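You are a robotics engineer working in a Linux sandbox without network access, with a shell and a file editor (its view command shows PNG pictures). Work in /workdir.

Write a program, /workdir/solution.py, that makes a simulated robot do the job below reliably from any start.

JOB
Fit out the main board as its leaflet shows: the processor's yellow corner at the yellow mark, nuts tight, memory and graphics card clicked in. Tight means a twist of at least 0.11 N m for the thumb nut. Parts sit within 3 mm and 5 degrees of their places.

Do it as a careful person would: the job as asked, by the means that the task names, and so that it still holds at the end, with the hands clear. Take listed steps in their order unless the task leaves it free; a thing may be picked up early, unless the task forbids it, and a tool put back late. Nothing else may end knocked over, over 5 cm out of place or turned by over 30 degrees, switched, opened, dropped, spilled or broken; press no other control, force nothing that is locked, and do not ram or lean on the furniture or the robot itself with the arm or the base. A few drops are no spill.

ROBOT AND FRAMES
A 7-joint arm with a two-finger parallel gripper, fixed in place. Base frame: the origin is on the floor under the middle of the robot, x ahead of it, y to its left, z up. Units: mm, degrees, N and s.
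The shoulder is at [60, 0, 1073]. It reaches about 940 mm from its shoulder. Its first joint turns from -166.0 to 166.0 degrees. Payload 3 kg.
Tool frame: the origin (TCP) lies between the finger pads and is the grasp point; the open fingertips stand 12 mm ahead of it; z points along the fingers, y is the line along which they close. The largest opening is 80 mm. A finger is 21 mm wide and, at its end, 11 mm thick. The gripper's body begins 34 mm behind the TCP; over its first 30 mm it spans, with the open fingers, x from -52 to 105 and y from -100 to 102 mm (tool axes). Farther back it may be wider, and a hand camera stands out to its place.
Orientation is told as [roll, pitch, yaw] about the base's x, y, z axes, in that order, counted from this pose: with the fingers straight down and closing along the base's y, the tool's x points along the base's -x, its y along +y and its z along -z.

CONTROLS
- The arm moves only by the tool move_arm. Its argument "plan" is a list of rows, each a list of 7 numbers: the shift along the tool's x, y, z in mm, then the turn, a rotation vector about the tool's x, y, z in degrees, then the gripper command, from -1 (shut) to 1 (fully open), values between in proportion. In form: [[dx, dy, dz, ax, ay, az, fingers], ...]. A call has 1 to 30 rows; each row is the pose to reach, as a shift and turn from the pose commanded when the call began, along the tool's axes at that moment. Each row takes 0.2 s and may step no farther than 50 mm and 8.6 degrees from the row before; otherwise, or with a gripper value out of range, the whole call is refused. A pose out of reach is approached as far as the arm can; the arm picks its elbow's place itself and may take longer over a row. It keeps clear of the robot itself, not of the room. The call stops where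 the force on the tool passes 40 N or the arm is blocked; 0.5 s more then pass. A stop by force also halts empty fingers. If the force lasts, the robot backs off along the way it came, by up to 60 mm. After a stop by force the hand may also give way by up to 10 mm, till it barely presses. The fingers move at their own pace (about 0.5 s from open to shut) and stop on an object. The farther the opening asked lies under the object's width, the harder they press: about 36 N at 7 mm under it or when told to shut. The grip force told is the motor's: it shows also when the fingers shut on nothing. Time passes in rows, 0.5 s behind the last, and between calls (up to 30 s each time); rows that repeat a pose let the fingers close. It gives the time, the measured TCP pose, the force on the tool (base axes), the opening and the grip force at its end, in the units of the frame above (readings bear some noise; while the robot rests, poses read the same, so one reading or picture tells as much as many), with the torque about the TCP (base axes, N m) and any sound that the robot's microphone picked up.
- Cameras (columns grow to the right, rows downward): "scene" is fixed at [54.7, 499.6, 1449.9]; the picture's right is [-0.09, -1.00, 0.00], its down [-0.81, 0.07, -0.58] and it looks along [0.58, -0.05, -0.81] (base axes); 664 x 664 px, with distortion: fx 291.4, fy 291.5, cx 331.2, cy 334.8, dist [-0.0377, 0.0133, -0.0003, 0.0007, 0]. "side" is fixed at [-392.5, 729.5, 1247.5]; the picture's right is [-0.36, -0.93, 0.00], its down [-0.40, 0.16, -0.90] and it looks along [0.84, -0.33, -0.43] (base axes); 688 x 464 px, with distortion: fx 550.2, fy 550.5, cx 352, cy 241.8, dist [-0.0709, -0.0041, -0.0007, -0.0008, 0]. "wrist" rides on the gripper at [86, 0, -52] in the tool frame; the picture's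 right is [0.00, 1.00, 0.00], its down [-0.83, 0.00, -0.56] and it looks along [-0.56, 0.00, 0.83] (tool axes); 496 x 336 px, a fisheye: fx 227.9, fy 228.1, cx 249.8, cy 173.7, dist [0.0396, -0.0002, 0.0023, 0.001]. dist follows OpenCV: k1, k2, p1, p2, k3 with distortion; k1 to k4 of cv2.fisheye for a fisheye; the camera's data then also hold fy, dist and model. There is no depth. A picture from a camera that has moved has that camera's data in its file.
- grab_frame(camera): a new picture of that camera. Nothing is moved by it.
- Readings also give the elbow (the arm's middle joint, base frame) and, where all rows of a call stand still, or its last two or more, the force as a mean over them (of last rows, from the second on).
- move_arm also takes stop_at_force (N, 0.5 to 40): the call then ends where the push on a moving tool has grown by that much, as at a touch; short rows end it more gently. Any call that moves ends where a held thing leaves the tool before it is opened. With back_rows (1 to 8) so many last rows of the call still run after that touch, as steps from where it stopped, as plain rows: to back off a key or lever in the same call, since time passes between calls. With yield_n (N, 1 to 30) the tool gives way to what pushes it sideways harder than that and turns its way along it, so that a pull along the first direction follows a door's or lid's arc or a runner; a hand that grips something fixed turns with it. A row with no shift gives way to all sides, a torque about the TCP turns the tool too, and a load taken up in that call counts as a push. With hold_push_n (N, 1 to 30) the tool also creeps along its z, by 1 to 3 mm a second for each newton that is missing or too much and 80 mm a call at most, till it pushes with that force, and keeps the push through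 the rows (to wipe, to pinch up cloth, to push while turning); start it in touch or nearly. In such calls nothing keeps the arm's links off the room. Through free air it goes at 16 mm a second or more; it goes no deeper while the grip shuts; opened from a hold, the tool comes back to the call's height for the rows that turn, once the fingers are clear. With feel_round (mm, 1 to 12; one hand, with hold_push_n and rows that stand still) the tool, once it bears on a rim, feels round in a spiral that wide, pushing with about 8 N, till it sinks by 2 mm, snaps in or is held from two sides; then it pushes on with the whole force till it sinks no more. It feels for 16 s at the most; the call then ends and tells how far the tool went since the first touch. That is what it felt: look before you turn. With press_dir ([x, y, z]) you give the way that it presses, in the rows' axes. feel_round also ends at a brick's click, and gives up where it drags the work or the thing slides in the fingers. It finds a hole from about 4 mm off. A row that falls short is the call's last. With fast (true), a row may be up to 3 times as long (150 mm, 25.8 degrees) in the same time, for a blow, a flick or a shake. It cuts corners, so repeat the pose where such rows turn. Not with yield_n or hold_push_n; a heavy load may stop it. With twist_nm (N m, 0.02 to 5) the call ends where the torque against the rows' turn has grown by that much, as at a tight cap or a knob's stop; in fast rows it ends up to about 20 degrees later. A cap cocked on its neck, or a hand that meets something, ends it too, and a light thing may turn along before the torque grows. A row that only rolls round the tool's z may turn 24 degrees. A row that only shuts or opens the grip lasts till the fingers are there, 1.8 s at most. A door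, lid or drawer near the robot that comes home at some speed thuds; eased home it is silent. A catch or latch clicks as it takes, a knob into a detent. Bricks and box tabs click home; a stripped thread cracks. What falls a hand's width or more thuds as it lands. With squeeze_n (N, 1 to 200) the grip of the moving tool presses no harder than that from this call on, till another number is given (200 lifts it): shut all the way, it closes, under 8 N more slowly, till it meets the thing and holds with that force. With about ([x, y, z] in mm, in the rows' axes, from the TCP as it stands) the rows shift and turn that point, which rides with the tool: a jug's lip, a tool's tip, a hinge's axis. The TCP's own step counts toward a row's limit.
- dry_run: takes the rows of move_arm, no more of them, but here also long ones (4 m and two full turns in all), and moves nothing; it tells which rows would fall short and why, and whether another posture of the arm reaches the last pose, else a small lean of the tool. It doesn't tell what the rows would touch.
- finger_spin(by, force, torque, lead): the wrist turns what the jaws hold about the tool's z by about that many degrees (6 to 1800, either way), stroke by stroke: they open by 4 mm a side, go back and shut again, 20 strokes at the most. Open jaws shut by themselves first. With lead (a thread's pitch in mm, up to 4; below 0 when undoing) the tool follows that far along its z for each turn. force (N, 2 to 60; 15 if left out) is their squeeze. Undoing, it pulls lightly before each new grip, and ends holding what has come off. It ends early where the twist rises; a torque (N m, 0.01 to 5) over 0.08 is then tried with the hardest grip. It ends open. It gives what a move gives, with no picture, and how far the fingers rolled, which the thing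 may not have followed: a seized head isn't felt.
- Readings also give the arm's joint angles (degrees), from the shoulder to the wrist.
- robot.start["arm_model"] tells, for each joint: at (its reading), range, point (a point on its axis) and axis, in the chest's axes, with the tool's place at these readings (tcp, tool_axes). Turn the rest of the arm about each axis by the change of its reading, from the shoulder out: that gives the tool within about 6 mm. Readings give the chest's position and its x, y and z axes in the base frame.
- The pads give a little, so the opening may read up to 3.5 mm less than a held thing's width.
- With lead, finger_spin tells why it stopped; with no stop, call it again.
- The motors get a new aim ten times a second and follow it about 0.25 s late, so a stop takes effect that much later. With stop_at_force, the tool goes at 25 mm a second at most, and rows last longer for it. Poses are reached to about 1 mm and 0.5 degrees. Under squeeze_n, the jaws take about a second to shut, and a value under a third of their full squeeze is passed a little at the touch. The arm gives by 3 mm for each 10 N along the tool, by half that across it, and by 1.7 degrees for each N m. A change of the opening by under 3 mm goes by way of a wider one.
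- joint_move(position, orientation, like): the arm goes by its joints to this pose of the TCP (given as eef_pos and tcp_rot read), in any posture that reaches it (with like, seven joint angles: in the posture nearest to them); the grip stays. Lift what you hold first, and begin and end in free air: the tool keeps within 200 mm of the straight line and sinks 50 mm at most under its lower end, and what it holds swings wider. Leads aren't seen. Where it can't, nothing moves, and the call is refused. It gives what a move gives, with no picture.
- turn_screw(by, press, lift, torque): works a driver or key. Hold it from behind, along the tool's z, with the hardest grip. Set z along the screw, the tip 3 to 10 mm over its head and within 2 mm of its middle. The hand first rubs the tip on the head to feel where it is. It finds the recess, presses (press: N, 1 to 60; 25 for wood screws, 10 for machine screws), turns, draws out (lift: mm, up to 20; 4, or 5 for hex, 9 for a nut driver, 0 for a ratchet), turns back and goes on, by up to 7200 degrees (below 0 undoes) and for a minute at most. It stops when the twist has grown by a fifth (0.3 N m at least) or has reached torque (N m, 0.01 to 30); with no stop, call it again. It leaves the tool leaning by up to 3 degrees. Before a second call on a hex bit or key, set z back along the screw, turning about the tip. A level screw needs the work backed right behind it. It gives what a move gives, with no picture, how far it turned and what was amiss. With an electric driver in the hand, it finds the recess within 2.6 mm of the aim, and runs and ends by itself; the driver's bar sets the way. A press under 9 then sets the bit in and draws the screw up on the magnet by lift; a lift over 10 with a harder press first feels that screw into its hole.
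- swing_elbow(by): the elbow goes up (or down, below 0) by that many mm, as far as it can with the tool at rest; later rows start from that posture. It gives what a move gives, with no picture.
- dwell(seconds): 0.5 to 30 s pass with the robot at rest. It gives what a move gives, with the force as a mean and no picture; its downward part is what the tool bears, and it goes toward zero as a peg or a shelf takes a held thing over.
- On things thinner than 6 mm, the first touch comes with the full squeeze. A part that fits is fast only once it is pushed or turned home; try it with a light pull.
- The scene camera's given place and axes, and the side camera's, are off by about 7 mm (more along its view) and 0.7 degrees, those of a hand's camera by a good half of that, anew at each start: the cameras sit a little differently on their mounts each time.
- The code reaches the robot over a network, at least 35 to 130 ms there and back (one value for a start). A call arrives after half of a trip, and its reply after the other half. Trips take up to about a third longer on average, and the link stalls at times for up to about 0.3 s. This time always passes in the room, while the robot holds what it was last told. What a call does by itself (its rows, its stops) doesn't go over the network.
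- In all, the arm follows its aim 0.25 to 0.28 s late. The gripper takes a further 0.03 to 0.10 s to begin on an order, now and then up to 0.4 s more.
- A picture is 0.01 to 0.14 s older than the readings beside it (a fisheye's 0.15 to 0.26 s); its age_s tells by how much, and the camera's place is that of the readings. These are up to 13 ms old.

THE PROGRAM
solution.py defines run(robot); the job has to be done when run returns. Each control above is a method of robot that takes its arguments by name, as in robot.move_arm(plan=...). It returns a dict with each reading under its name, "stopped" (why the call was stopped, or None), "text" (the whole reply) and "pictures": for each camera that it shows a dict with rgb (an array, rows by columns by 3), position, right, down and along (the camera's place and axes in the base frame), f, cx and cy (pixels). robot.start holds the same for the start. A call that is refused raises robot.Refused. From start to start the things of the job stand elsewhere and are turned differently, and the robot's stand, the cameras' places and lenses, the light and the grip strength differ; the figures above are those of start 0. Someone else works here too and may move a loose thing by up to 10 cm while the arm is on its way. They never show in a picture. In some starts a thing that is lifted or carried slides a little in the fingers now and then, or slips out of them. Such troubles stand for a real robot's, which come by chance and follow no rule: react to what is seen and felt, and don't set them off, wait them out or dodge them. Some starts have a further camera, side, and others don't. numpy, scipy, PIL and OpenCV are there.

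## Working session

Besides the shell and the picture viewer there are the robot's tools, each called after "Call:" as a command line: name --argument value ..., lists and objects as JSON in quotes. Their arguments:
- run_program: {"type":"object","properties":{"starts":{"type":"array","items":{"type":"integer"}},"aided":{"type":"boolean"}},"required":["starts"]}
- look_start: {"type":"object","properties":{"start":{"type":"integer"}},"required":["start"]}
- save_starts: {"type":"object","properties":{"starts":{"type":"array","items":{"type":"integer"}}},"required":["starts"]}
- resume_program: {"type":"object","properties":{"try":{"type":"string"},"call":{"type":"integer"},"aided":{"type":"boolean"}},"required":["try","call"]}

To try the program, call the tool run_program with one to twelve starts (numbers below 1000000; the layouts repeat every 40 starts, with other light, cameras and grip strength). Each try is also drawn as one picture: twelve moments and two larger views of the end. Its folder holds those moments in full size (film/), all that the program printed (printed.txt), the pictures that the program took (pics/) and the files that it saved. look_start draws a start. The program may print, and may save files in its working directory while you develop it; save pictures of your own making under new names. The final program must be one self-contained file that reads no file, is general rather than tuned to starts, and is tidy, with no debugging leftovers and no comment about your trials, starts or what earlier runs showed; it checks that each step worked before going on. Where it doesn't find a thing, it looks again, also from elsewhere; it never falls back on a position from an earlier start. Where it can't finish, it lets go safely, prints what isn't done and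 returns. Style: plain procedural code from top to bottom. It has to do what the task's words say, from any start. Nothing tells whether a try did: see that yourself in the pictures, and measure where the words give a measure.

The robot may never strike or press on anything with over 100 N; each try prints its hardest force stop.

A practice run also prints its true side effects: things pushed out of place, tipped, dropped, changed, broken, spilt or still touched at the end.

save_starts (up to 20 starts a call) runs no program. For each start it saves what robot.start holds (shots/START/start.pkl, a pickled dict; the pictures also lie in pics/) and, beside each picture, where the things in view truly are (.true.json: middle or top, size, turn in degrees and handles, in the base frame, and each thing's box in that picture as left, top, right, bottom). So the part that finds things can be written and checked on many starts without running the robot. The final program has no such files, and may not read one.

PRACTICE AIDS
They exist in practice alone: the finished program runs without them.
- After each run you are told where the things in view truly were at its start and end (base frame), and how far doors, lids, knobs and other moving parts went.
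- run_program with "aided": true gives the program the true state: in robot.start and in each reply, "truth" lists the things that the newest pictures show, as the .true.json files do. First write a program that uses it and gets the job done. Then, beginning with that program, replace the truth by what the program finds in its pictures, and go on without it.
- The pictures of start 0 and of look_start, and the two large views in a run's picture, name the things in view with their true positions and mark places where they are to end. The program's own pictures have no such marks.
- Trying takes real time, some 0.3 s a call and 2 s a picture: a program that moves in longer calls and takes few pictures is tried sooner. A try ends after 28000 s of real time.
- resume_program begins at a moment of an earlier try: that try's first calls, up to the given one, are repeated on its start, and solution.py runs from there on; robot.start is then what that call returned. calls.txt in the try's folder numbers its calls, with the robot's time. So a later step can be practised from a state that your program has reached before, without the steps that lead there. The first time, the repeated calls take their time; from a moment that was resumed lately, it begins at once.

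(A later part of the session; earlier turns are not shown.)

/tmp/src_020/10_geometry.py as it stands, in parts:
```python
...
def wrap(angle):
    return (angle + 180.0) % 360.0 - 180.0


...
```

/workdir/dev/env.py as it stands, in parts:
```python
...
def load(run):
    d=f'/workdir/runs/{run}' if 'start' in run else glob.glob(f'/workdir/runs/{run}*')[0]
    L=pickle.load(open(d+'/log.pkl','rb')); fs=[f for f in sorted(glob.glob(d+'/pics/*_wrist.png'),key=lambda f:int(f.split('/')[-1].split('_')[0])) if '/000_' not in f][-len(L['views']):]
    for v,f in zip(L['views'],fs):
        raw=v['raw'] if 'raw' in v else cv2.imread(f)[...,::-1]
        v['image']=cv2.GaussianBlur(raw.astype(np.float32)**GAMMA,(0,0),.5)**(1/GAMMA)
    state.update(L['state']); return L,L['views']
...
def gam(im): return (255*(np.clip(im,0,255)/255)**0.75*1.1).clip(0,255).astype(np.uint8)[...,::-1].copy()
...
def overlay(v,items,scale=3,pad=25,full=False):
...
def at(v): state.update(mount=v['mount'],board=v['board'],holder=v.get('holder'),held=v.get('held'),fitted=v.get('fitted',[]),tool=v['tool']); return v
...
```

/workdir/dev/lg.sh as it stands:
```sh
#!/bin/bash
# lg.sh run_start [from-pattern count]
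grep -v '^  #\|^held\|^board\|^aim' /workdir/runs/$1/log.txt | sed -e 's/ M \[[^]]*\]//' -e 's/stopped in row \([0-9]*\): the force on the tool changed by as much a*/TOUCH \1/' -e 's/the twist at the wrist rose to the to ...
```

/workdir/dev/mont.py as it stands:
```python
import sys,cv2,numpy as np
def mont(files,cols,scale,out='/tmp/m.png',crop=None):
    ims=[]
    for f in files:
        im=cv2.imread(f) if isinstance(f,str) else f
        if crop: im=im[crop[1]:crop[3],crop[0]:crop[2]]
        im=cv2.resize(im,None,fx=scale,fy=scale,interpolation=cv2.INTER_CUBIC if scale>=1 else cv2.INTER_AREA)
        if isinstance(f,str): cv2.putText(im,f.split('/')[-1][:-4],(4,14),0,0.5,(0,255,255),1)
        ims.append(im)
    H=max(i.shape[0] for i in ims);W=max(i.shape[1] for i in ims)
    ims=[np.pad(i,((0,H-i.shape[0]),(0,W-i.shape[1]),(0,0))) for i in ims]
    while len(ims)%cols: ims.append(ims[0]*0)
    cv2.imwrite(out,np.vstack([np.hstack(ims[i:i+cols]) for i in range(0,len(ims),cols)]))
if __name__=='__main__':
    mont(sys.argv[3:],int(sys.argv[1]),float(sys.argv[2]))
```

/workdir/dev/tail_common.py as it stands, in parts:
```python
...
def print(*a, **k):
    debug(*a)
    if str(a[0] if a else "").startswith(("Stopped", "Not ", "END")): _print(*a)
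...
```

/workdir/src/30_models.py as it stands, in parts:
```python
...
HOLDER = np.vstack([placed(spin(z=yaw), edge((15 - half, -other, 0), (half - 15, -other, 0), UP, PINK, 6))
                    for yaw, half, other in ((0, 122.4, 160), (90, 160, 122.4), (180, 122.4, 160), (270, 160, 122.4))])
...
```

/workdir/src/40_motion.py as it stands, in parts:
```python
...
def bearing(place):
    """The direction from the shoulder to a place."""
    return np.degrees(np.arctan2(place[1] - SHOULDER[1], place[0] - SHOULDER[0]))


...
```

```bash
cd /workdir && dev/lg.sh 021_start8 | tail -22; dev/lg.sh 021_start7 | grep -v '^spin\|^   thumb\|^   water\|^   proc' | head -120
```

```text
calibrated (734.30 -27.92 767.33 | yaw 91.12 tilt 0.00) [ 88.65  -2.44 -56.05]
holder (736.00 246.14 749.00 | yaw -91.78 tilt 0.00) 0.48
survey 
   memory stick (732.32 294.13 769.54 | yaw -92.14 tilt 0.01) 0.85 
   memory stick (733.21 344.37 769.48 | yaw -92.15 tilt 0.01) 0.85 
   graphics card (853.95 241.41 804.29 | yaw -92.12 tilt 0.56) 0.83
see memory stick (731.67 293.34 769.70 | yaw -91.75 tilt 0.05) [0.76] 
grasp memory stick 8 (0.00 0.00 12.50 | 127.28 -127.28 -0.00) w 7 19 tool (731.66 293.34 782.20 | yaw -1.75 tilt 0.05)
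see memory stick (732.27 293.72 769.29 | yaw -91.58 tilt 0.02) [0.75] 
shut t 58.8 F [-0.12, -0.88, -0.27] w 6.6 34.0 |  
DROP 1
Traceback (most recent call last):
  File "solution.py", line 1719, in run
    try: trial(robot)
         ~~~~~^^^^^^^
  File "solution.py", line 1736, in trial
    travel(spot @ spin(y=12) @ inverse(state["held"]["pose"]))
    ~~~~~~^^^^^^^^^^^^^^^^^^^^^^^^^^^^^^^^^^^^^^^^^^^^^^^^^^^^
  File "solution.py", line 738, in travel
    raise Trouble("the arm was stopped on its way")
<run_path>.Trouble: the arm was stopped on its way
END real 65 cpu 18 {'grab_frame': (11, 17), 'move_arm': (17, 24)} fitted 0
cwd /workdir/runs/021_start7
calibrated (665.91 350.99 767.25 | yaw -71.77 tilt 0.00) [ 88.63  -1.65 -56.4 ]
holder (452.58 591.25 749.00 | yaw -40.97 tilt 0.00) 0.44
survey 
   graphics card (528.09 680.88 805.38 | yaw -41.07 tilt 0.60) 0.86 
   memory stick (411.00 620.39 769.41 | yaw -41.03 tilt 0.02) 0.77 
   memory stick (373.04 653.46 769.47 | yaw -40.83 tilt 0.00) 0.74
see memory stick (411.27 620.60 769.53 | yaw -40.80 tilt 0.03) [0.8] 
grasp memory stick 3 (0.00 0.00 12.50 | 127.28 -127.28 -0.00) w 7 19 tool (411.27 620.60 782.03 | yaw 49.20 tilt 0.03)
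see memory stick (411.22 620.63 769.54 | yaw -40.70 tilt 0.04) [0.76] 
shut t 59.8 F [0.9, -1.23, 0.12] w 6.5 23.2 |  
DROP 2
holder (452.77 591.64 749.00 | yaw -40.97 tilt 0.00) 0.44
survey 
   graphics card (528.57 681.22 805.45 | yaw -41.09 tilt 0.61) 0.86 
   memory stick (372.95 653.06 769.42 | yaw -40.97 tilt 0.01) 0.82 
   memory stick (663.85 347.90 776.09 | yaw -56.85 tilt 85.57) 0.77 
   memory stick (568.26 325.03 782.95 | yaw -162.00 tilt 27.47) 0.62 
   memory stick (580.87 353.20 787.94 | yaw -159.78 tilt 81.98) 0.56
===== memory stick
see memory stick (373.56 653.72 769.43 | yaw -40.67 tilt 0.02) [0.77] 
grasp memory stick 3 (0.00 0.00 12.50 | 127.28 -127.28 -0.00) w 7 19 tool (373.56 653.72 781.93 | yaw 49.33 tilt 0.02)
see memory stick (373.41 654.19 768.83 | yaw -41.09 tilt 0.19) [0.74] 
shut t 164.5 F [0.53, -0.58, -0.07] w 6.6 23.3 |  
down (-1.11 -0.11 5.89 | 0.25 -0.03 0.15) t 183.2 F [1.4, -0.5, -2.1] w 6.6 22.9 | TOUCH 10 
   heard snap t 185.4
press (-1.22 0.04 -0.71 | 0.35 0.17 0.15) t 185.4 F [-3.73, -2.35, 10.26] w 6.6 22.9 |  {'heard': 'snap'}
press (-1.29 0.52 -2.00 | 0.55 0.17 0.15) t 187.6 F [-6.88, -4.84, 20.13] w 6.6 22.3 |  
fitted? memory stick (-0.38 0.24 -0.29 | -0.09 -0.10 -0.02) 0.88
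===== memory stick
see memory stick (663.51 347.76 777.07 | yaw -56.66 tilt 89.32) [0.67] fallen
see memory stick (663.33 348.02 777.39 | yaw -56.88 tilt 88.94) [0.72] fallen
grasp memory stick 146 (-9.40 0.00 0.00 | -69.28 69.28 -69.28) w 41 53 tool (663.14 348.11 786.78 | yaw 33.11 tilt 1.28)
see memory stick (663.41 347.97 777.44 | yaw -56.88 tilt 88.93) [0.7] fallen
TROUBLE the hand met something on its way to the memory stick
 t 212.9 F [-0.7, 0.1, -0.1] w 52.5 0.2 | TOUCH 10 
holder (452.48 592.11 749.00 | yaw -41.06 tilt 0.00) 0.54
survey 
   graphics card (528.61 681.53 804.90 | yaw -41.29 tilt 0.62) 0.87 
   memory stick (623.85 268.84 783.20 | yaw -124.73 tilt 84.53) 0.66 
   memory stick (553.90 357.08 787.80 | yaw -163.00 tilt 0.03) 0.59
see memory stick (589.17 330.92 784.00 | yaw 9.38 tilt 100.79) [0.05, 0.49] fallen
TROUBLE the memory stick is no longer where it was seen
 t 324.6 F [0.05, -0.06, -0.07] w 79.5 0.0 |  
holder (452.54 591.89 749.00 | yaw -41.09 tilt 0.00) 0.55
survey 
   graphics card (528.70 681.08 805.20 | yaw -41.27 tilt 0.61) 0.86 
   memory stick (596.40 386.59 786.67 | yaw -63.70 tilt 68.40) 0.76 
   memory stick (565.34 353.01 786.41 | yaw -160.40 tilt 25.57) 0.63 
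   memory stick (560.35 309.60 787.99 | yaw 18.31 tilt 0.00) 0.59 
   memory stick (603.21 308.94 771.57 | yaw 15.49 tilt 89.90) 0.58
see memory stick (588.67 318.51 785.13 | yaw -161.80 tilt 36.11) [0.05, 0.39, 0.53] fallen
see memory stick (589.10 418.47 787.77 | yaw -69.30 tilt 83.04) [0.34, 0.35, 0.45] fallen
TROUBLE the memory stick is no longer where it was seen
 t 574.6 F [-0.13, -0.07, 0.17] w 79.5 0.1 |  
holder (452.03 591.84 748.99 | yaw -41.10 tilt 0.00) 0.56
survey 
   graphics card (528.28 681.10 805.15 | yaw -41.21 tilt 0.51) 0.88 
   memory stick (564.96 352.76 786.96 | yaw -159.30 tilt 26.93) 0.65
see memory stick (609.03 387.69 779.16 | yaw -72.94 tilt 69.95) [0.22, 0.33, 0.74] fallen
see memory stick (626.23 400.96 796.01 | yaw -69.95 tilt 35.94) [0.4, 0.74] fallen
grasp memory stick 64 (1.68 0.00 9.77 | 107.91 -107.91 -32.99) w 21 33 tool (624.22 404.86 804.90 | yaw 19.95 tilt 3.93)
see memory stick (624.93 411.02 786.97 | yaw -71.57 tilt 0.09) [0.41, 0.71, 0.44] 
grasp memory stick 10 (0.00 0.00 12.50 | 127.28 -127.28 -0.00) w 7 19 tool (624.94 411.03 799.47 | yaw 18.43 tilt 0.09)
see memory stick (625.42 411.03 786.46 | yaw -71.71 tilt 0.16) [0.8] 
shut t 761.2 F [0.06, -0.54, 0.09] w 6.4 23.1 |  
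   heard pop t 763.2
slid? 0.4 0.67
down (-0.03 0.38 9.53 | -0.10 0.06 0.09) t 775.5 F [0.7, 0.7, -1.1] w 6.4 22.8 | TOUCH 7 
lean (-0.23 2.31 4.83 | -0.30 0.06 0.19) t 777.4 F [1.23, 0.35, 5.57] w 6.5 22.5 |  
press (-0.17 2.56 4.73 | 0.10 0.06 0.09) t 779.6 F [-0.73, -0.4, 13.85] w 6.5 22.9 |  
press (-0.22 3.48 4.13 | 0.50 0.15 0.08) t 781.7 F [-3.1, -1.63, 20.36] w 6.5 23.3 |  
press (-0.29 4.58 -3.27 | 0.70 0.15 -0.01) t 783.9 F [-2.24, -1.43, 23.73] w 7.0 23.3 |  
TROUBLE the memory stick did not click in
 t 785.0 F [1.77, 0.11, 7.09] w 6.5 23.1 |  
slid? 0.29 0.56
slid? 0.51 0.53
down (-0.58 0.23 5.80 | -0.26 -0.18 0.14) t 806.3 F [1.1, -1.5, 0.9] w 6.6 23.1 | TOUCH 9 
press (-0.62 1.40 5.60 | -0.17 -0.28 0.03) t 808.4 F [-2.2, -3.93, 13.7] w 6.6 22.2 |  
press (-0.75 2.60 5.30 | 0.33 -0.18 0.04) t 810.6 F [-2.74, -3.62, 20.23] w 6.6 23.1 |  
press (-0.63 3.93 -2.70 | 0.53 -0.18 -0.06) t 812.7 F [-0.17, -4.01, 23.26] w 6.9 23.1 |  
TROUBLE the memory stick did not click in
 t 813.9 F [3.81, -1.81, 7.77] w 6.5 23.2 |  
touch down (-1.15 0.16 -1.08 | 0.02 -0.09 -0.18) t 822.5 F [-0.7, -0.8, 0.6] w 6.5 22.3 | TOUCH 5 
holder (452.13 592.23 748.99 | yaw -41.06 tilt 0.00) 0.55
survey 
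   graphics card (528.37 681.61 805.10 | yaw -41.11 tilt 0.54) 0.88 
   memory stick (553.65 356.87 787.74 | yaw -162.49 tilt 0.01) 0.63
see memory stick (556.18 332.93 778.47 | yaw -161.96 tilt 0.02) [0.26, 0.34, 0.54] 
see memory stick (619.27 409.49 794.56 | yaw -71.88 tilt 4.78) [0.29, 0.39, 0.74] fallen
grasp memory stick 13 (0.00 0.00 12.50 | 127.28 -127.28 -0.00) w 7 19 tool (620.31 409.47 807.02 | yaw 18.00 tilt 4.78)
see memory stick (622.02 410.51 794.40 | yaw -71.85 tilt 4.94) [0.77] fallen
shut t 954.8 F [-0.12, -0.39, -0.07] w 6.4 22.3 |  
slid? 0.67 0.77
down (-0.08 -0.00 7.64 | -0.46 -0.09 0.27) t 982.4 F [-0.4, 0.1, 0.5] w 6.4 23.1 | TOUCH 9 
lean (0.07 0.65 3.65 | -0.06 0.11 0.37) t 984.3 F [0.53, 0.58, 5.75] w 6.4 22.9 |  
press (0.03 1.91 3.55 | 0.34 0.11 0.37) t 986.5 F [-2.11, -0.68, 13.72] w 6.4 23.1 |  
   heard snap t 988.6
press (-0.24 1.23 -3.25 | 0.74 0.21 0.27) t 988.6 F [-4.13, -0.91, 18.2] w 6.4 23.2 |  {'heard': 'snap'}
fitted? memory stick (0.04 0.34 -0.24 | -0.20 0.04 0.17) 0.92
===== graphics card
holder (452.35 592.04 748.99 | yaw -41.03 tilt 0.00) 0.6
drag holder [-29.56 -33.93   0.  ] 30 19
dragged t 1031.3 F [-3.27, 0.77, 0.31] w 33.8 23.0 |  
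TROUBLE the holder did not slide
 t 1033.8 F [0.1, -0.18, -0.04] w 38.7 0.1 |  
holder (453.67 590.89 748.99 | yaw -40.43 tilt 0.00) 0.57
survey 
   graphics card (528.94 680.80 805.29 | yaw -40.39 tilt 0.61) 0.87
holder (453.57 590.63 748.99 | yaw -40.38 tilt 0.00) 0.54
drag holder [-29.18 -34.26   0.  ] 30 49
TROUBLE the hand met something on its way to the holder
 t 1070.3 F [0.0, -0.5, 1.3] w 38.5 0.1 | TOUCH 10 
holder (453.34 590.82 748.98 | yaw -40.37 tilt 0.00) 0.54
survey 
   graphics card (528.51 680.69 805.27 | yaw -40.41 tilt 0.60) 0.87
holder (453.41 590.33 748.98 | yaw -40.39 tilt 0.00) 0.55
drag holder [-29.15 -34.28   0.  ] 30 79
TROUBLE the hand met something on its way to the holder
 t 1106.6 F [-0.3, 0.5, 0.1] w 39.8 0.0 | TOUCH 10 
```

```bash
cd /workdir && dev/lg.sh 021_start3 | grep -v '^spin\|^   thumb\|^   water\|^   proc\|^   graph\|^holder\|^survey' | sed -n 14,75p; echo; dev/lg.sh 021_start5 | grep -v '^spin\|^   thumb\|^   water\|^   proc\|^   graph\|^holder\|^survey' | sed -n 14,75p
```

```text
grasp memory stick 7 (0.00 0.00 12.50 | 127.28 -127.28 -0.00) w 7 19 tool (197.42 718.67 781.87 | yaw 45.35 tilt 0.03)
see memory stick (197.51 719.28 768.93 | yaw -44.63 tilt 0.05) [0.73] 
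shut t 128.4 F [0.95, -0.67, 0.18] w 6.3 31.4 |  
down (0.26 0.21 7.36 | -0.02 -0.09 0.16) t 141.2 F [-0.7, -1.2, 0.3] w 6.3 31.3 | TOUCH 8 
lean (0.31 0.05 4.16 | -0.12 -0.09 0.16) t 143.2 F [-2.56, -1.87, 6.37] w 6.3 31.2 |  
   heard snap t 145.4
press (0.18 0.00 -0.44 | -0.12 -0.09 0.16) t 145.4 F [-4.29, -3.37, 12.51] w 6.3 31.0 |  {'heard': 'snap'}
press (0.36 -0.34 -1.54 | -0.32 0.01 0.16) t 147.5 F [-7.14, -5.89, 20.33] w 6.3 31.2 |  
fitted? memory stick (0.31 0.33 -0.38 | -0.03 0.05 0.00) 0.89
===== memory stick
see memory stick (543.61 440.46 774.93 | yaw -65.39 tilt 48.57) [0.5, 0.69, 0.71] fallen
see memory stick (539.28 446.59 776.76 | yaw -63.64 tilt 78.05) [0.46, 0.62, 0.7] fallen
grasp memory stick 213 (-9.40 -20.00 0.00 | -69.28 69.28 -69.28) w 41 47 tool (520.61 439.51 786.23 | yaw 26.52 tilt 11.98)
see memory stick (539.34 446.46 776.72 | yaw -63.64 tilt 77.27) [0.6, 0.6, 0.6] fallen
TROUBLE the hand met something on its way to the memory stick
 t 266.7 F [0.4, 0.9, 0.5] w 46.8 0.4 | TOUCH 10 
   memory stick (534.27 449.32 781.05 | yaw -64.38 tilt 80.74) 0.77
see memory stick (543.79 440.43 775.15 | yaw -65.46 tilt 46.98) [0.35, 0.72, 0.73] fallen
see memory stick (539.26 446.52 776.87 | yaw -63.63 tilt 77.58) [0.46, 0.7, 0.7] fallen
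grasp memory stick 215 (-11.24 -22.49 0.00 | -74.54 60.36 -60.36) w 41 47 tool (518.17 438.76 788.15 | yaw 26.55 tilt 16.66)
see memory stick (539.28 446.56 776.84 | yaw -63.66 tilt 77.43) [0.66] fallen
TROUBLE the hand met something on its way to the memory stick
 t 391.0 F [0.4, -0.5, 0.1] w 46.8 0.1 | TOUCH 10 
   memory stick (541.80 445.59 772.65 | yaw -63.10 tilt 78.02) 0.78
see memory stick (539.30 446.76 776.64 | yaw -63.45 tilt 77.80) [0.77] fallen
see memory stick (539.22 446.62 776.76 | yaw -63.62 tilt 77.89) [0.71] fallen
grasp memory stick 227 (-11.24 -2.49 0.00 | -74.54 60.36 -60.36) w 41 47 tool (536.07 447.69 787.77 | yaw 26.54 tilt 16.45)
see memory stick (539.27 446.51 776.82 | yaw -63.57 tilt 77.63) [0.68] fallen
TROUBLE the hand met something on its way to the memory stick
 t 455.2 F [-1.1, 0.2, 1.4] w 46.7 0.0 | TOUCH 10 
   memory stick (536.09 448.02 778.09 | yaw -64.24 tilt 79.34) 0.77
see memory stick (539.19 446.69 776.73 | yaw -63.44 tilt 77.30) [0.76] fallen
see memory stick (539.15 446.71 776.66 | yaw -63.64 tilt 77.61) [0.71] fallen
grasp memory stick 285 (-11.24 -2.49 0.00 | -74.54 60.36 -60.36) w 41 47 tool (535.97 447.83 787.67 | yaw 26.52 tilt 16.67)
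see memory stick (539.23 446.65 776.68 | yaw -63.76 tilt 77.47) [0.63] fallen
TROUBLE the hand met something on its way to the memory stick
 t 519.6 F [-0.6, 0.0, 0.8] w 46.9 0.1 | TOUCH 10 
   memory stick (541.90 445.40 772.62 | yaw -63.01 tilt 78.12) 0.77
see memory stick (539.45 446.60 777.20 | yaw -63.12 tilt 77.61) [0.75] fallen
see memory stick (539.16 446.61 776.89 | yaw -63.73 tilt 77.99) [0.71] fallen
grasp memory stick 243 (-11.24 17.51 -0.00 | -74.54 60.36 -60.36) w 41 47 tool (553.93 456.51 787.68 | yaw 26.41 tilt 16.45)
see memory stick (539.20 446.52 776.87 | yaw -63.84 tilt 77.95) [0.61] fallen
TROUBLE the hand met something on its way to the memory stick
 t 583.8 F [-0.5, 0.1, 0.3] w 46.8 0.1 | TOUCH 10 
   memory stick (536.36 447.49 778.36 | yaw -64.18 tilt 79.38) 0.77
see memory stick (539.24 446.58 777.04 | yaw -63.50 tilt 77.56) [0.77] fallen
see memory stick (539.14 446.63 776.87 | yaw -63.72 tilt 77.93) [0.71] fallen
grasp memory stick 244 (-11.24 -22.49 0.00 | -74.54 60.36 -60.36) w 41 47 tool (518.05 438.84 788.13 | yaw 26.43 tilt 16.46)
see memory stick (539.15 446.65 776.85 | yaw -63.74 tilt 77.87) [0.66] fallen
TROUBLE the hand met something on its way to the memory stick
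 t 648.1 F [0.1, 1.0, -0.1] w 46.7 0.1 | TOUCH 10 
   memory stick (536.60 448.07 778.15 | yaw -64.23 tilt 79.39) 0.78
see memory stick (539.35 446.49 776.91 | yaw -63.37 tilt 77.49) [0.78] fallen
see memory stick (539.22 446.61 776.64 | yaw -63.68 tilt 77.79) [0.72] fallen
grasp memory stick 308 (-11.24 -2.49 0.00 | -74.54 60.36 -60.36) w 41 47 tool (536.05 447.69 787.65 | yaw 26.47 tilt 16.58)
see memory stick (539.27 446.54 776.65 | yaw -63.75 tilt 77.72) [0.63] fallen
TROUBLE the hand met something on its way to the memory stick
 t 714.4 F [-0.6, -0.6, 0.8] w 46.9 0.0 | TOUCH 10 
   memory stick (535.98 448.30 778.76 | yaw -64.44 tilt 79.47) 0.78
see memory stick (539.05 447.11 776.34 | yaw -63.86 tilt 77.99) [0.34, 0.77, 0.76] fallen
see memory stick (539.10 446.81 776.78 | yaw -63.73 tilt 77.87) [0.7] fallen
grasp memory stick 295 (-11.24 17.51 -0.00 | -74.54 60.36 -60.36) w 41 47 tool (553.88 456.74 787.53 | yaw 26.43 tilt 16.47)

TROUBLE the arm was stopped on its way
 t 137.8 F [-0.1, 0.2, 0.0] w 39.2 0.0 | stopped in row 3: the force on the tool passed its limit at  
   memory stick (296.98 728.84 769.44 | yaw -45.75 tilt 0.02) 0.83 
   memory stick (261.80 765.00 769.47 | yaw -45.79 tilt 0.01) 0.80
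drag holder [-14.3  -13.98   0.  ] 30 49
dragged t 188.3 F [7.48, 6.03, 8.51] w 29.9 22.7 |  
see memory stick (287.60 717.40 769.38 | yaw -45.83 tilt 0.05) [0.79] 
grasp memory stick 5 (0.00 0.00 12.50 | 127.28 -127.28 -0.00) w 7 19 tool (287.61 717.40 781.88 | yaw 44.17 tilt 0.05)
see memory stick (287.53 718.80 768.22 | yaw -46.11 tilt 0.18) [0.84] 
shut t 211.0 F [-0.83, 0.62, -0.19] w 6.6 22.8 |  
DROP 2
   memory stick (556.35 476.44 784.18 | yaw -122.88 tilt 94.16) 0.92 
   memory stick (253.73 753.44 769.50 | yaw -46.15 tilt 0.01) 0.87 
===== memory stick
see memory stick (254.09 754.05 769.34 | yaw -46.11 tilt 0.04) [0.77] 
grasp memory stick 5 (0.00 0.00 12.50 | 127.28 -127.28 -0.00) w 7 19 tool (254.10 754.06 781.84 | yaw 43.89 tilt 0.04)
see memory stick (253.95 754.29 769.03 | yaw -46.11 tilt 0.03) [0.78] 
shut t 289.5 F [-1.71, 0.56, -0.2] w 6.5 23.2 |  
slid? 0.68 0.73
down (0.34 0.01 7.91 | 0.18 -0.29 -0.23) t 301.6 F [-0.4, 0.4, 0.3] w 6.5 23.0 | TOUCH 9 
lean (0.51 0.25 3.91 | 0.08 -0.29 -0.13) t 303.6 F [-2.79, 1.2, 6.13] w 6.5 22.8 |  
   heard snap t 305.7
press (0.69 0.01 -0.29 | 0.08 -0.29 -0.13) t 305.7 F [-4.25, 0.2, 12.33] w 6.5 23.2 |  {'heard': 'snap'}
press (0.94 -0.30 -2.29 | 0.08 -0.29 -0.13) t 307.9 F [-6.66, -2.14, 20.52] w 6.6 23.0 |  
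fitted? memory stick (0.09 0.42 -0.88 | 0.13 0.00 0.17) 0.9
===== memory stick
see memory stick (567.97 464.01 770.12 | yaw -123.67 tilt 52.28) [0.13, 0.38, 0.44] fallen
TROUBLE the memory stick is no longer where it was seen
 t 316.9 F [-0.13, -0.06, 0.15] w 14.5 0.2 |  
   memory stick (555.61 478.28 783.87 | yaw -121.77 tilt 95.17) 0.93 
see memory stick (564.39 456.98 773.05 | yaw -129.07 tilt 42.16) [0.14, 0.49, 0.67] fallen
see memory stick (567.61 462.60 773.72 | yaw -126.82 tilt 48.44) [0.4, 0.45, 0.45] fallen
TROUBLE the memory stick is no longer where it was seen
 t 428.6 F [-0.03, -0.09, 0.03] w 79.8 0.1 |  
   memory stick (556.41 476.67 784.00 | yaw -122.24 tilt 94.37) 0.91 
see memory stick (564.92 458.17 774.70 | yaw -128.29 tilt 47.13) [0.13, 0.46, 0.68] fallen
see memory stick (569.27 464.44 777.76 | yaw -126.74 tilt 78.78) [0.43, 0.56, 0.56] fallen
grasp memory stick 177 (-9.40 0.00 0.00 | 69.28 69.28 69.28) w 41 53 tool (570.36 465.90 786.98 | yaw 143.26 tilt 11.22)
see memory stick (568.81 463.84 777.28 | yaw -126.90 tilt 74.52) [0.54, 0.39] fallen
TROUBLE the hand met something on its way to the memory stick
 t 609.9 F [0.5, -1.9, 1.4] w 53.0 0.1 | TOUCH 10 
   memory stick (556.08 477.23 783.64 | yaw -122.62 tilt 94.54) 0.93 
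see memory stick (565.17 459.71 769.41 | yaw -126.56 tilt 42.52) [0.15, 0.44, 0.74] fallen
see memory stick (565.54 459.78 768.93 | yaw -126.72 tilt 42.56) [0.63] fallen
TROUBLE the memory stick cannot be reached where it lies
 t 694.3 F [-0.09, -0.02, -0.36] w 79.9 0.0 |  
   memory stick (556.74 475.69 783.47 | yaw -122.96 tilt 95.80) 0.91 
see memory stick (569.57 464.93 776.22 | yaw -127.39 tilt 78.40) [0.13, 0.49, 0.73] fallen
see memory stick (568.98 464.21 777.58 | yaw -126.78 tilt 77.86) [0.7] fallen
grasp memory stick 205 (-11.24 -2.49 0.00 | 63.18 78.03 78.03) w 41 47 tool (568.43 467.58 788.57 | yaw 143.26 tilt 16.87)
see memory stick (568.96 464.07 777.51 | yaw -126.87 tilt 77.81) [0.68] fallen
TROUBLE the hand met something on its way to the memory stick
 t 794.7 F [-0.4, 0.4, 0.3] w 46.9 0.0 | TOUCH 10 
   memory stick (533.45 447.85 786.17 | yaw -123.44 tilt 75.62) 0.86 
see memory stick (566.44 461.14 771.35 | yaw -127.03 tilt 53.03) [0.14, 0.45, 0.64] fallen
see memory stick (566.47 461.22 771.69 | yaw -126.82 tilt 53.96) [0.59, 0.47, 0.55] fallen
grasp memory stick 120 (-5.73 0.00 8.58 | 92.10 92.10 51.05) w 30 36 tool (564.35 458.35 781.37 | yaw 143.19 tilt 4.05)
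see memory stick (566.45 461.26 771.70 | yaw -126.82 tilt 53.98) [0.45, 0.42, 0.41] fallen
TROUBLE the memory stick is no longer where it was seen
 t 918.6 F [-0.21, 0.34, -0.3] w 35.9 0.1 |  
   memory stick (535.06 446.54 785.68 | yaw -124.38 tilt 75.48) 0.86
see memory stick (565.95 460.56 770.96 | yaw -126.30 tilt 50.35) [0.13, 0.47, 0.67] fallen
```

```bash
cd /workdir && cat > /tmp/c9.py <<'EOF'
exec(open('/workdir/dev/env.py').read())
ims=[]
for run in ('021_start7','021_start3','021_start5'):
    L,V=load(run)
    idx=[v['n'] for v in V if v['tag'].endswith('take/pick_up') and len(v['fitted'])==1][:1]
    for i in (idx[0]-2,idx[0]-1,idx[0]): ims.append(gam(V[i]['image']))
mont(ims,3,1.2)
EOF
python3 /tmp/c9.py
```

```text
(no output)
```

View /tmp/m.png

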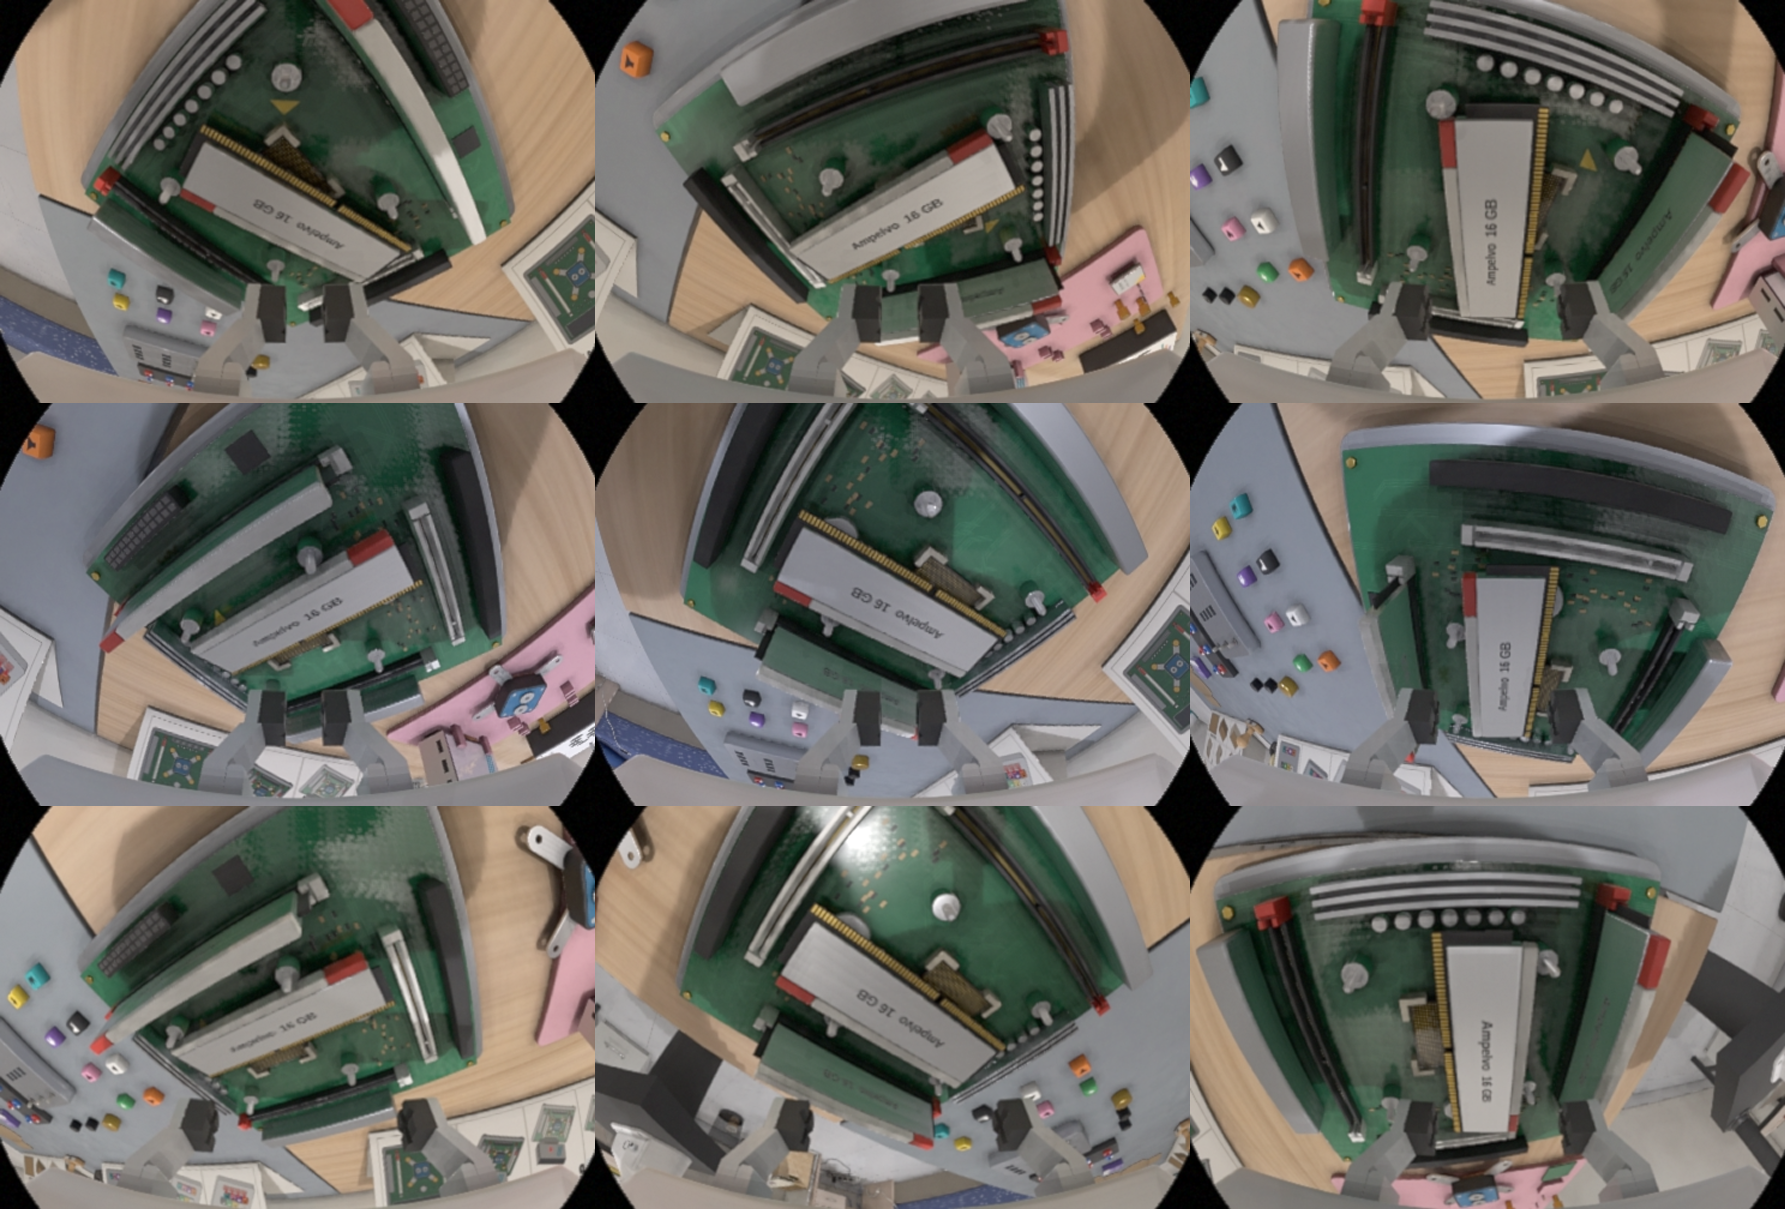

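```bash
cd /workdir && cat > /tmp/c10.py <<'EOF'
exec(open('/workdir/dev/env.py').read())
L,V=load('021_start35')
ims=[]
hs=[v for v in V if v['tag'].endswith('find_holder/look')]
print([(v['n'],v['tag'][:30]) for v in hs])
for v in (hs[0],[v for v in hs if 'lean' in v['tag']][0]):
    at(v); H=v['holder'] if v['holder'] is not None else V[v['n']+1]['holder']
    ims.append(overlay(v,[(HOLDER,H)],3,12))
mont(ims,2,1)
EOF
python3 /tmp/c10.py
```

```text
[(5, 'survey/survey/find_holder/look'), (9, 'take/fetch_holder/find_holder/'), (11, 'survey/survey/find_holder/look'), (13, 'take/fetch_holder/find_holder/'), (15, 'survey/survey/find_holder/look'), (17, 'take/fetch_holder/find_holder/'), (19, 'survey/survey/find_holder/look'), (21, 'take/fetch_holder/find_holder/'), (25, 'survey/survey/find_holder/look'), (35, 'take/lean_stick/find_holder/lo'), (36, 'take/lean_stick/find_holder/lo'), (37, 'take/lean_stick/find_holder/lo'), (38, 'take/lean_stick/find_holder/lo'), (40, 'survey/survey/find_holder/look'), (45, 'take/lean_stick/find_holder/lo'), (46, 'take/lean_stick/find_holder/lo'), (47, 'take/lean_stick/find_holder/lo'), (48, 'take/lean_stick/find_holder/lo'), (60, 'survey/survey/find_holder/look'), (62, 'take/fetch_holder/find_holder/'), (64, 'survey/survey/find_holder/look'), (66, 'take/fetch_holder/find_holder/'), (72, 'persist/return_holder/find_hol')]
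```

View /tmp/m.png

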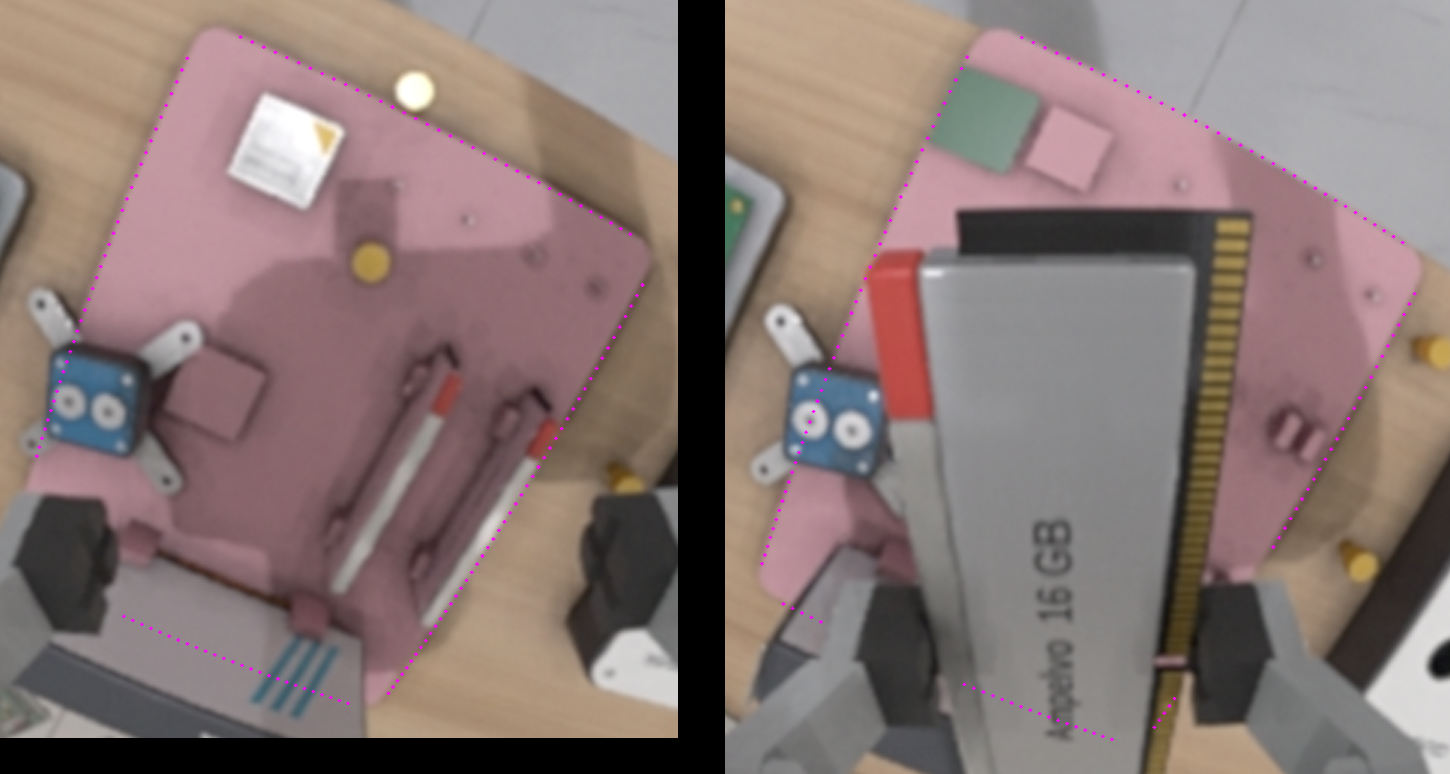

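```bash
cd /workdir && cat dev/layouts.py && cat > /tmp/c11.py <<'EOF'
exec(open('/workdir/dev/layouts.py').read())
r=[]
for i in range(40):
    T={}
    for c in ('scene','wrist','side'):
        try:
            for x in json.load(open(f'/workdir/shots/{i}/pics/000_{c}.true.json'))['things']: T[x['name']]=x
        except FileNotFoundError: pass
    h=T.get('parts holder')
    if h: r.append(round(float(wrap(h['yaw']-bearing(h['centre'])+90))))
print(r)
EOF
python3 /tmp/c11.py
```

```text
exec(open('/workdir/dev/env.py').read())
import json
def layout(i):
    th={}
    for c in ('scene','wrist','side'):
        for x in json.load(open(f'/workdir/shots/{i}/pics/000_{c}.true.json'))['things']: th[(x['name'],tuple(x['centre']))]=x
    T={}
    for (n,c),x in th.items(): T.setdefault(n,[]).append(shift(*c)@spin(z=x['yaw']))
    M=T['processor'][0]@shift(-59.5,120,-11)
    return T,M
[-18, -27, -20, -22, -9, -6, -17, -10, -14, -20, -13, -15, -15, -27, -15]
```

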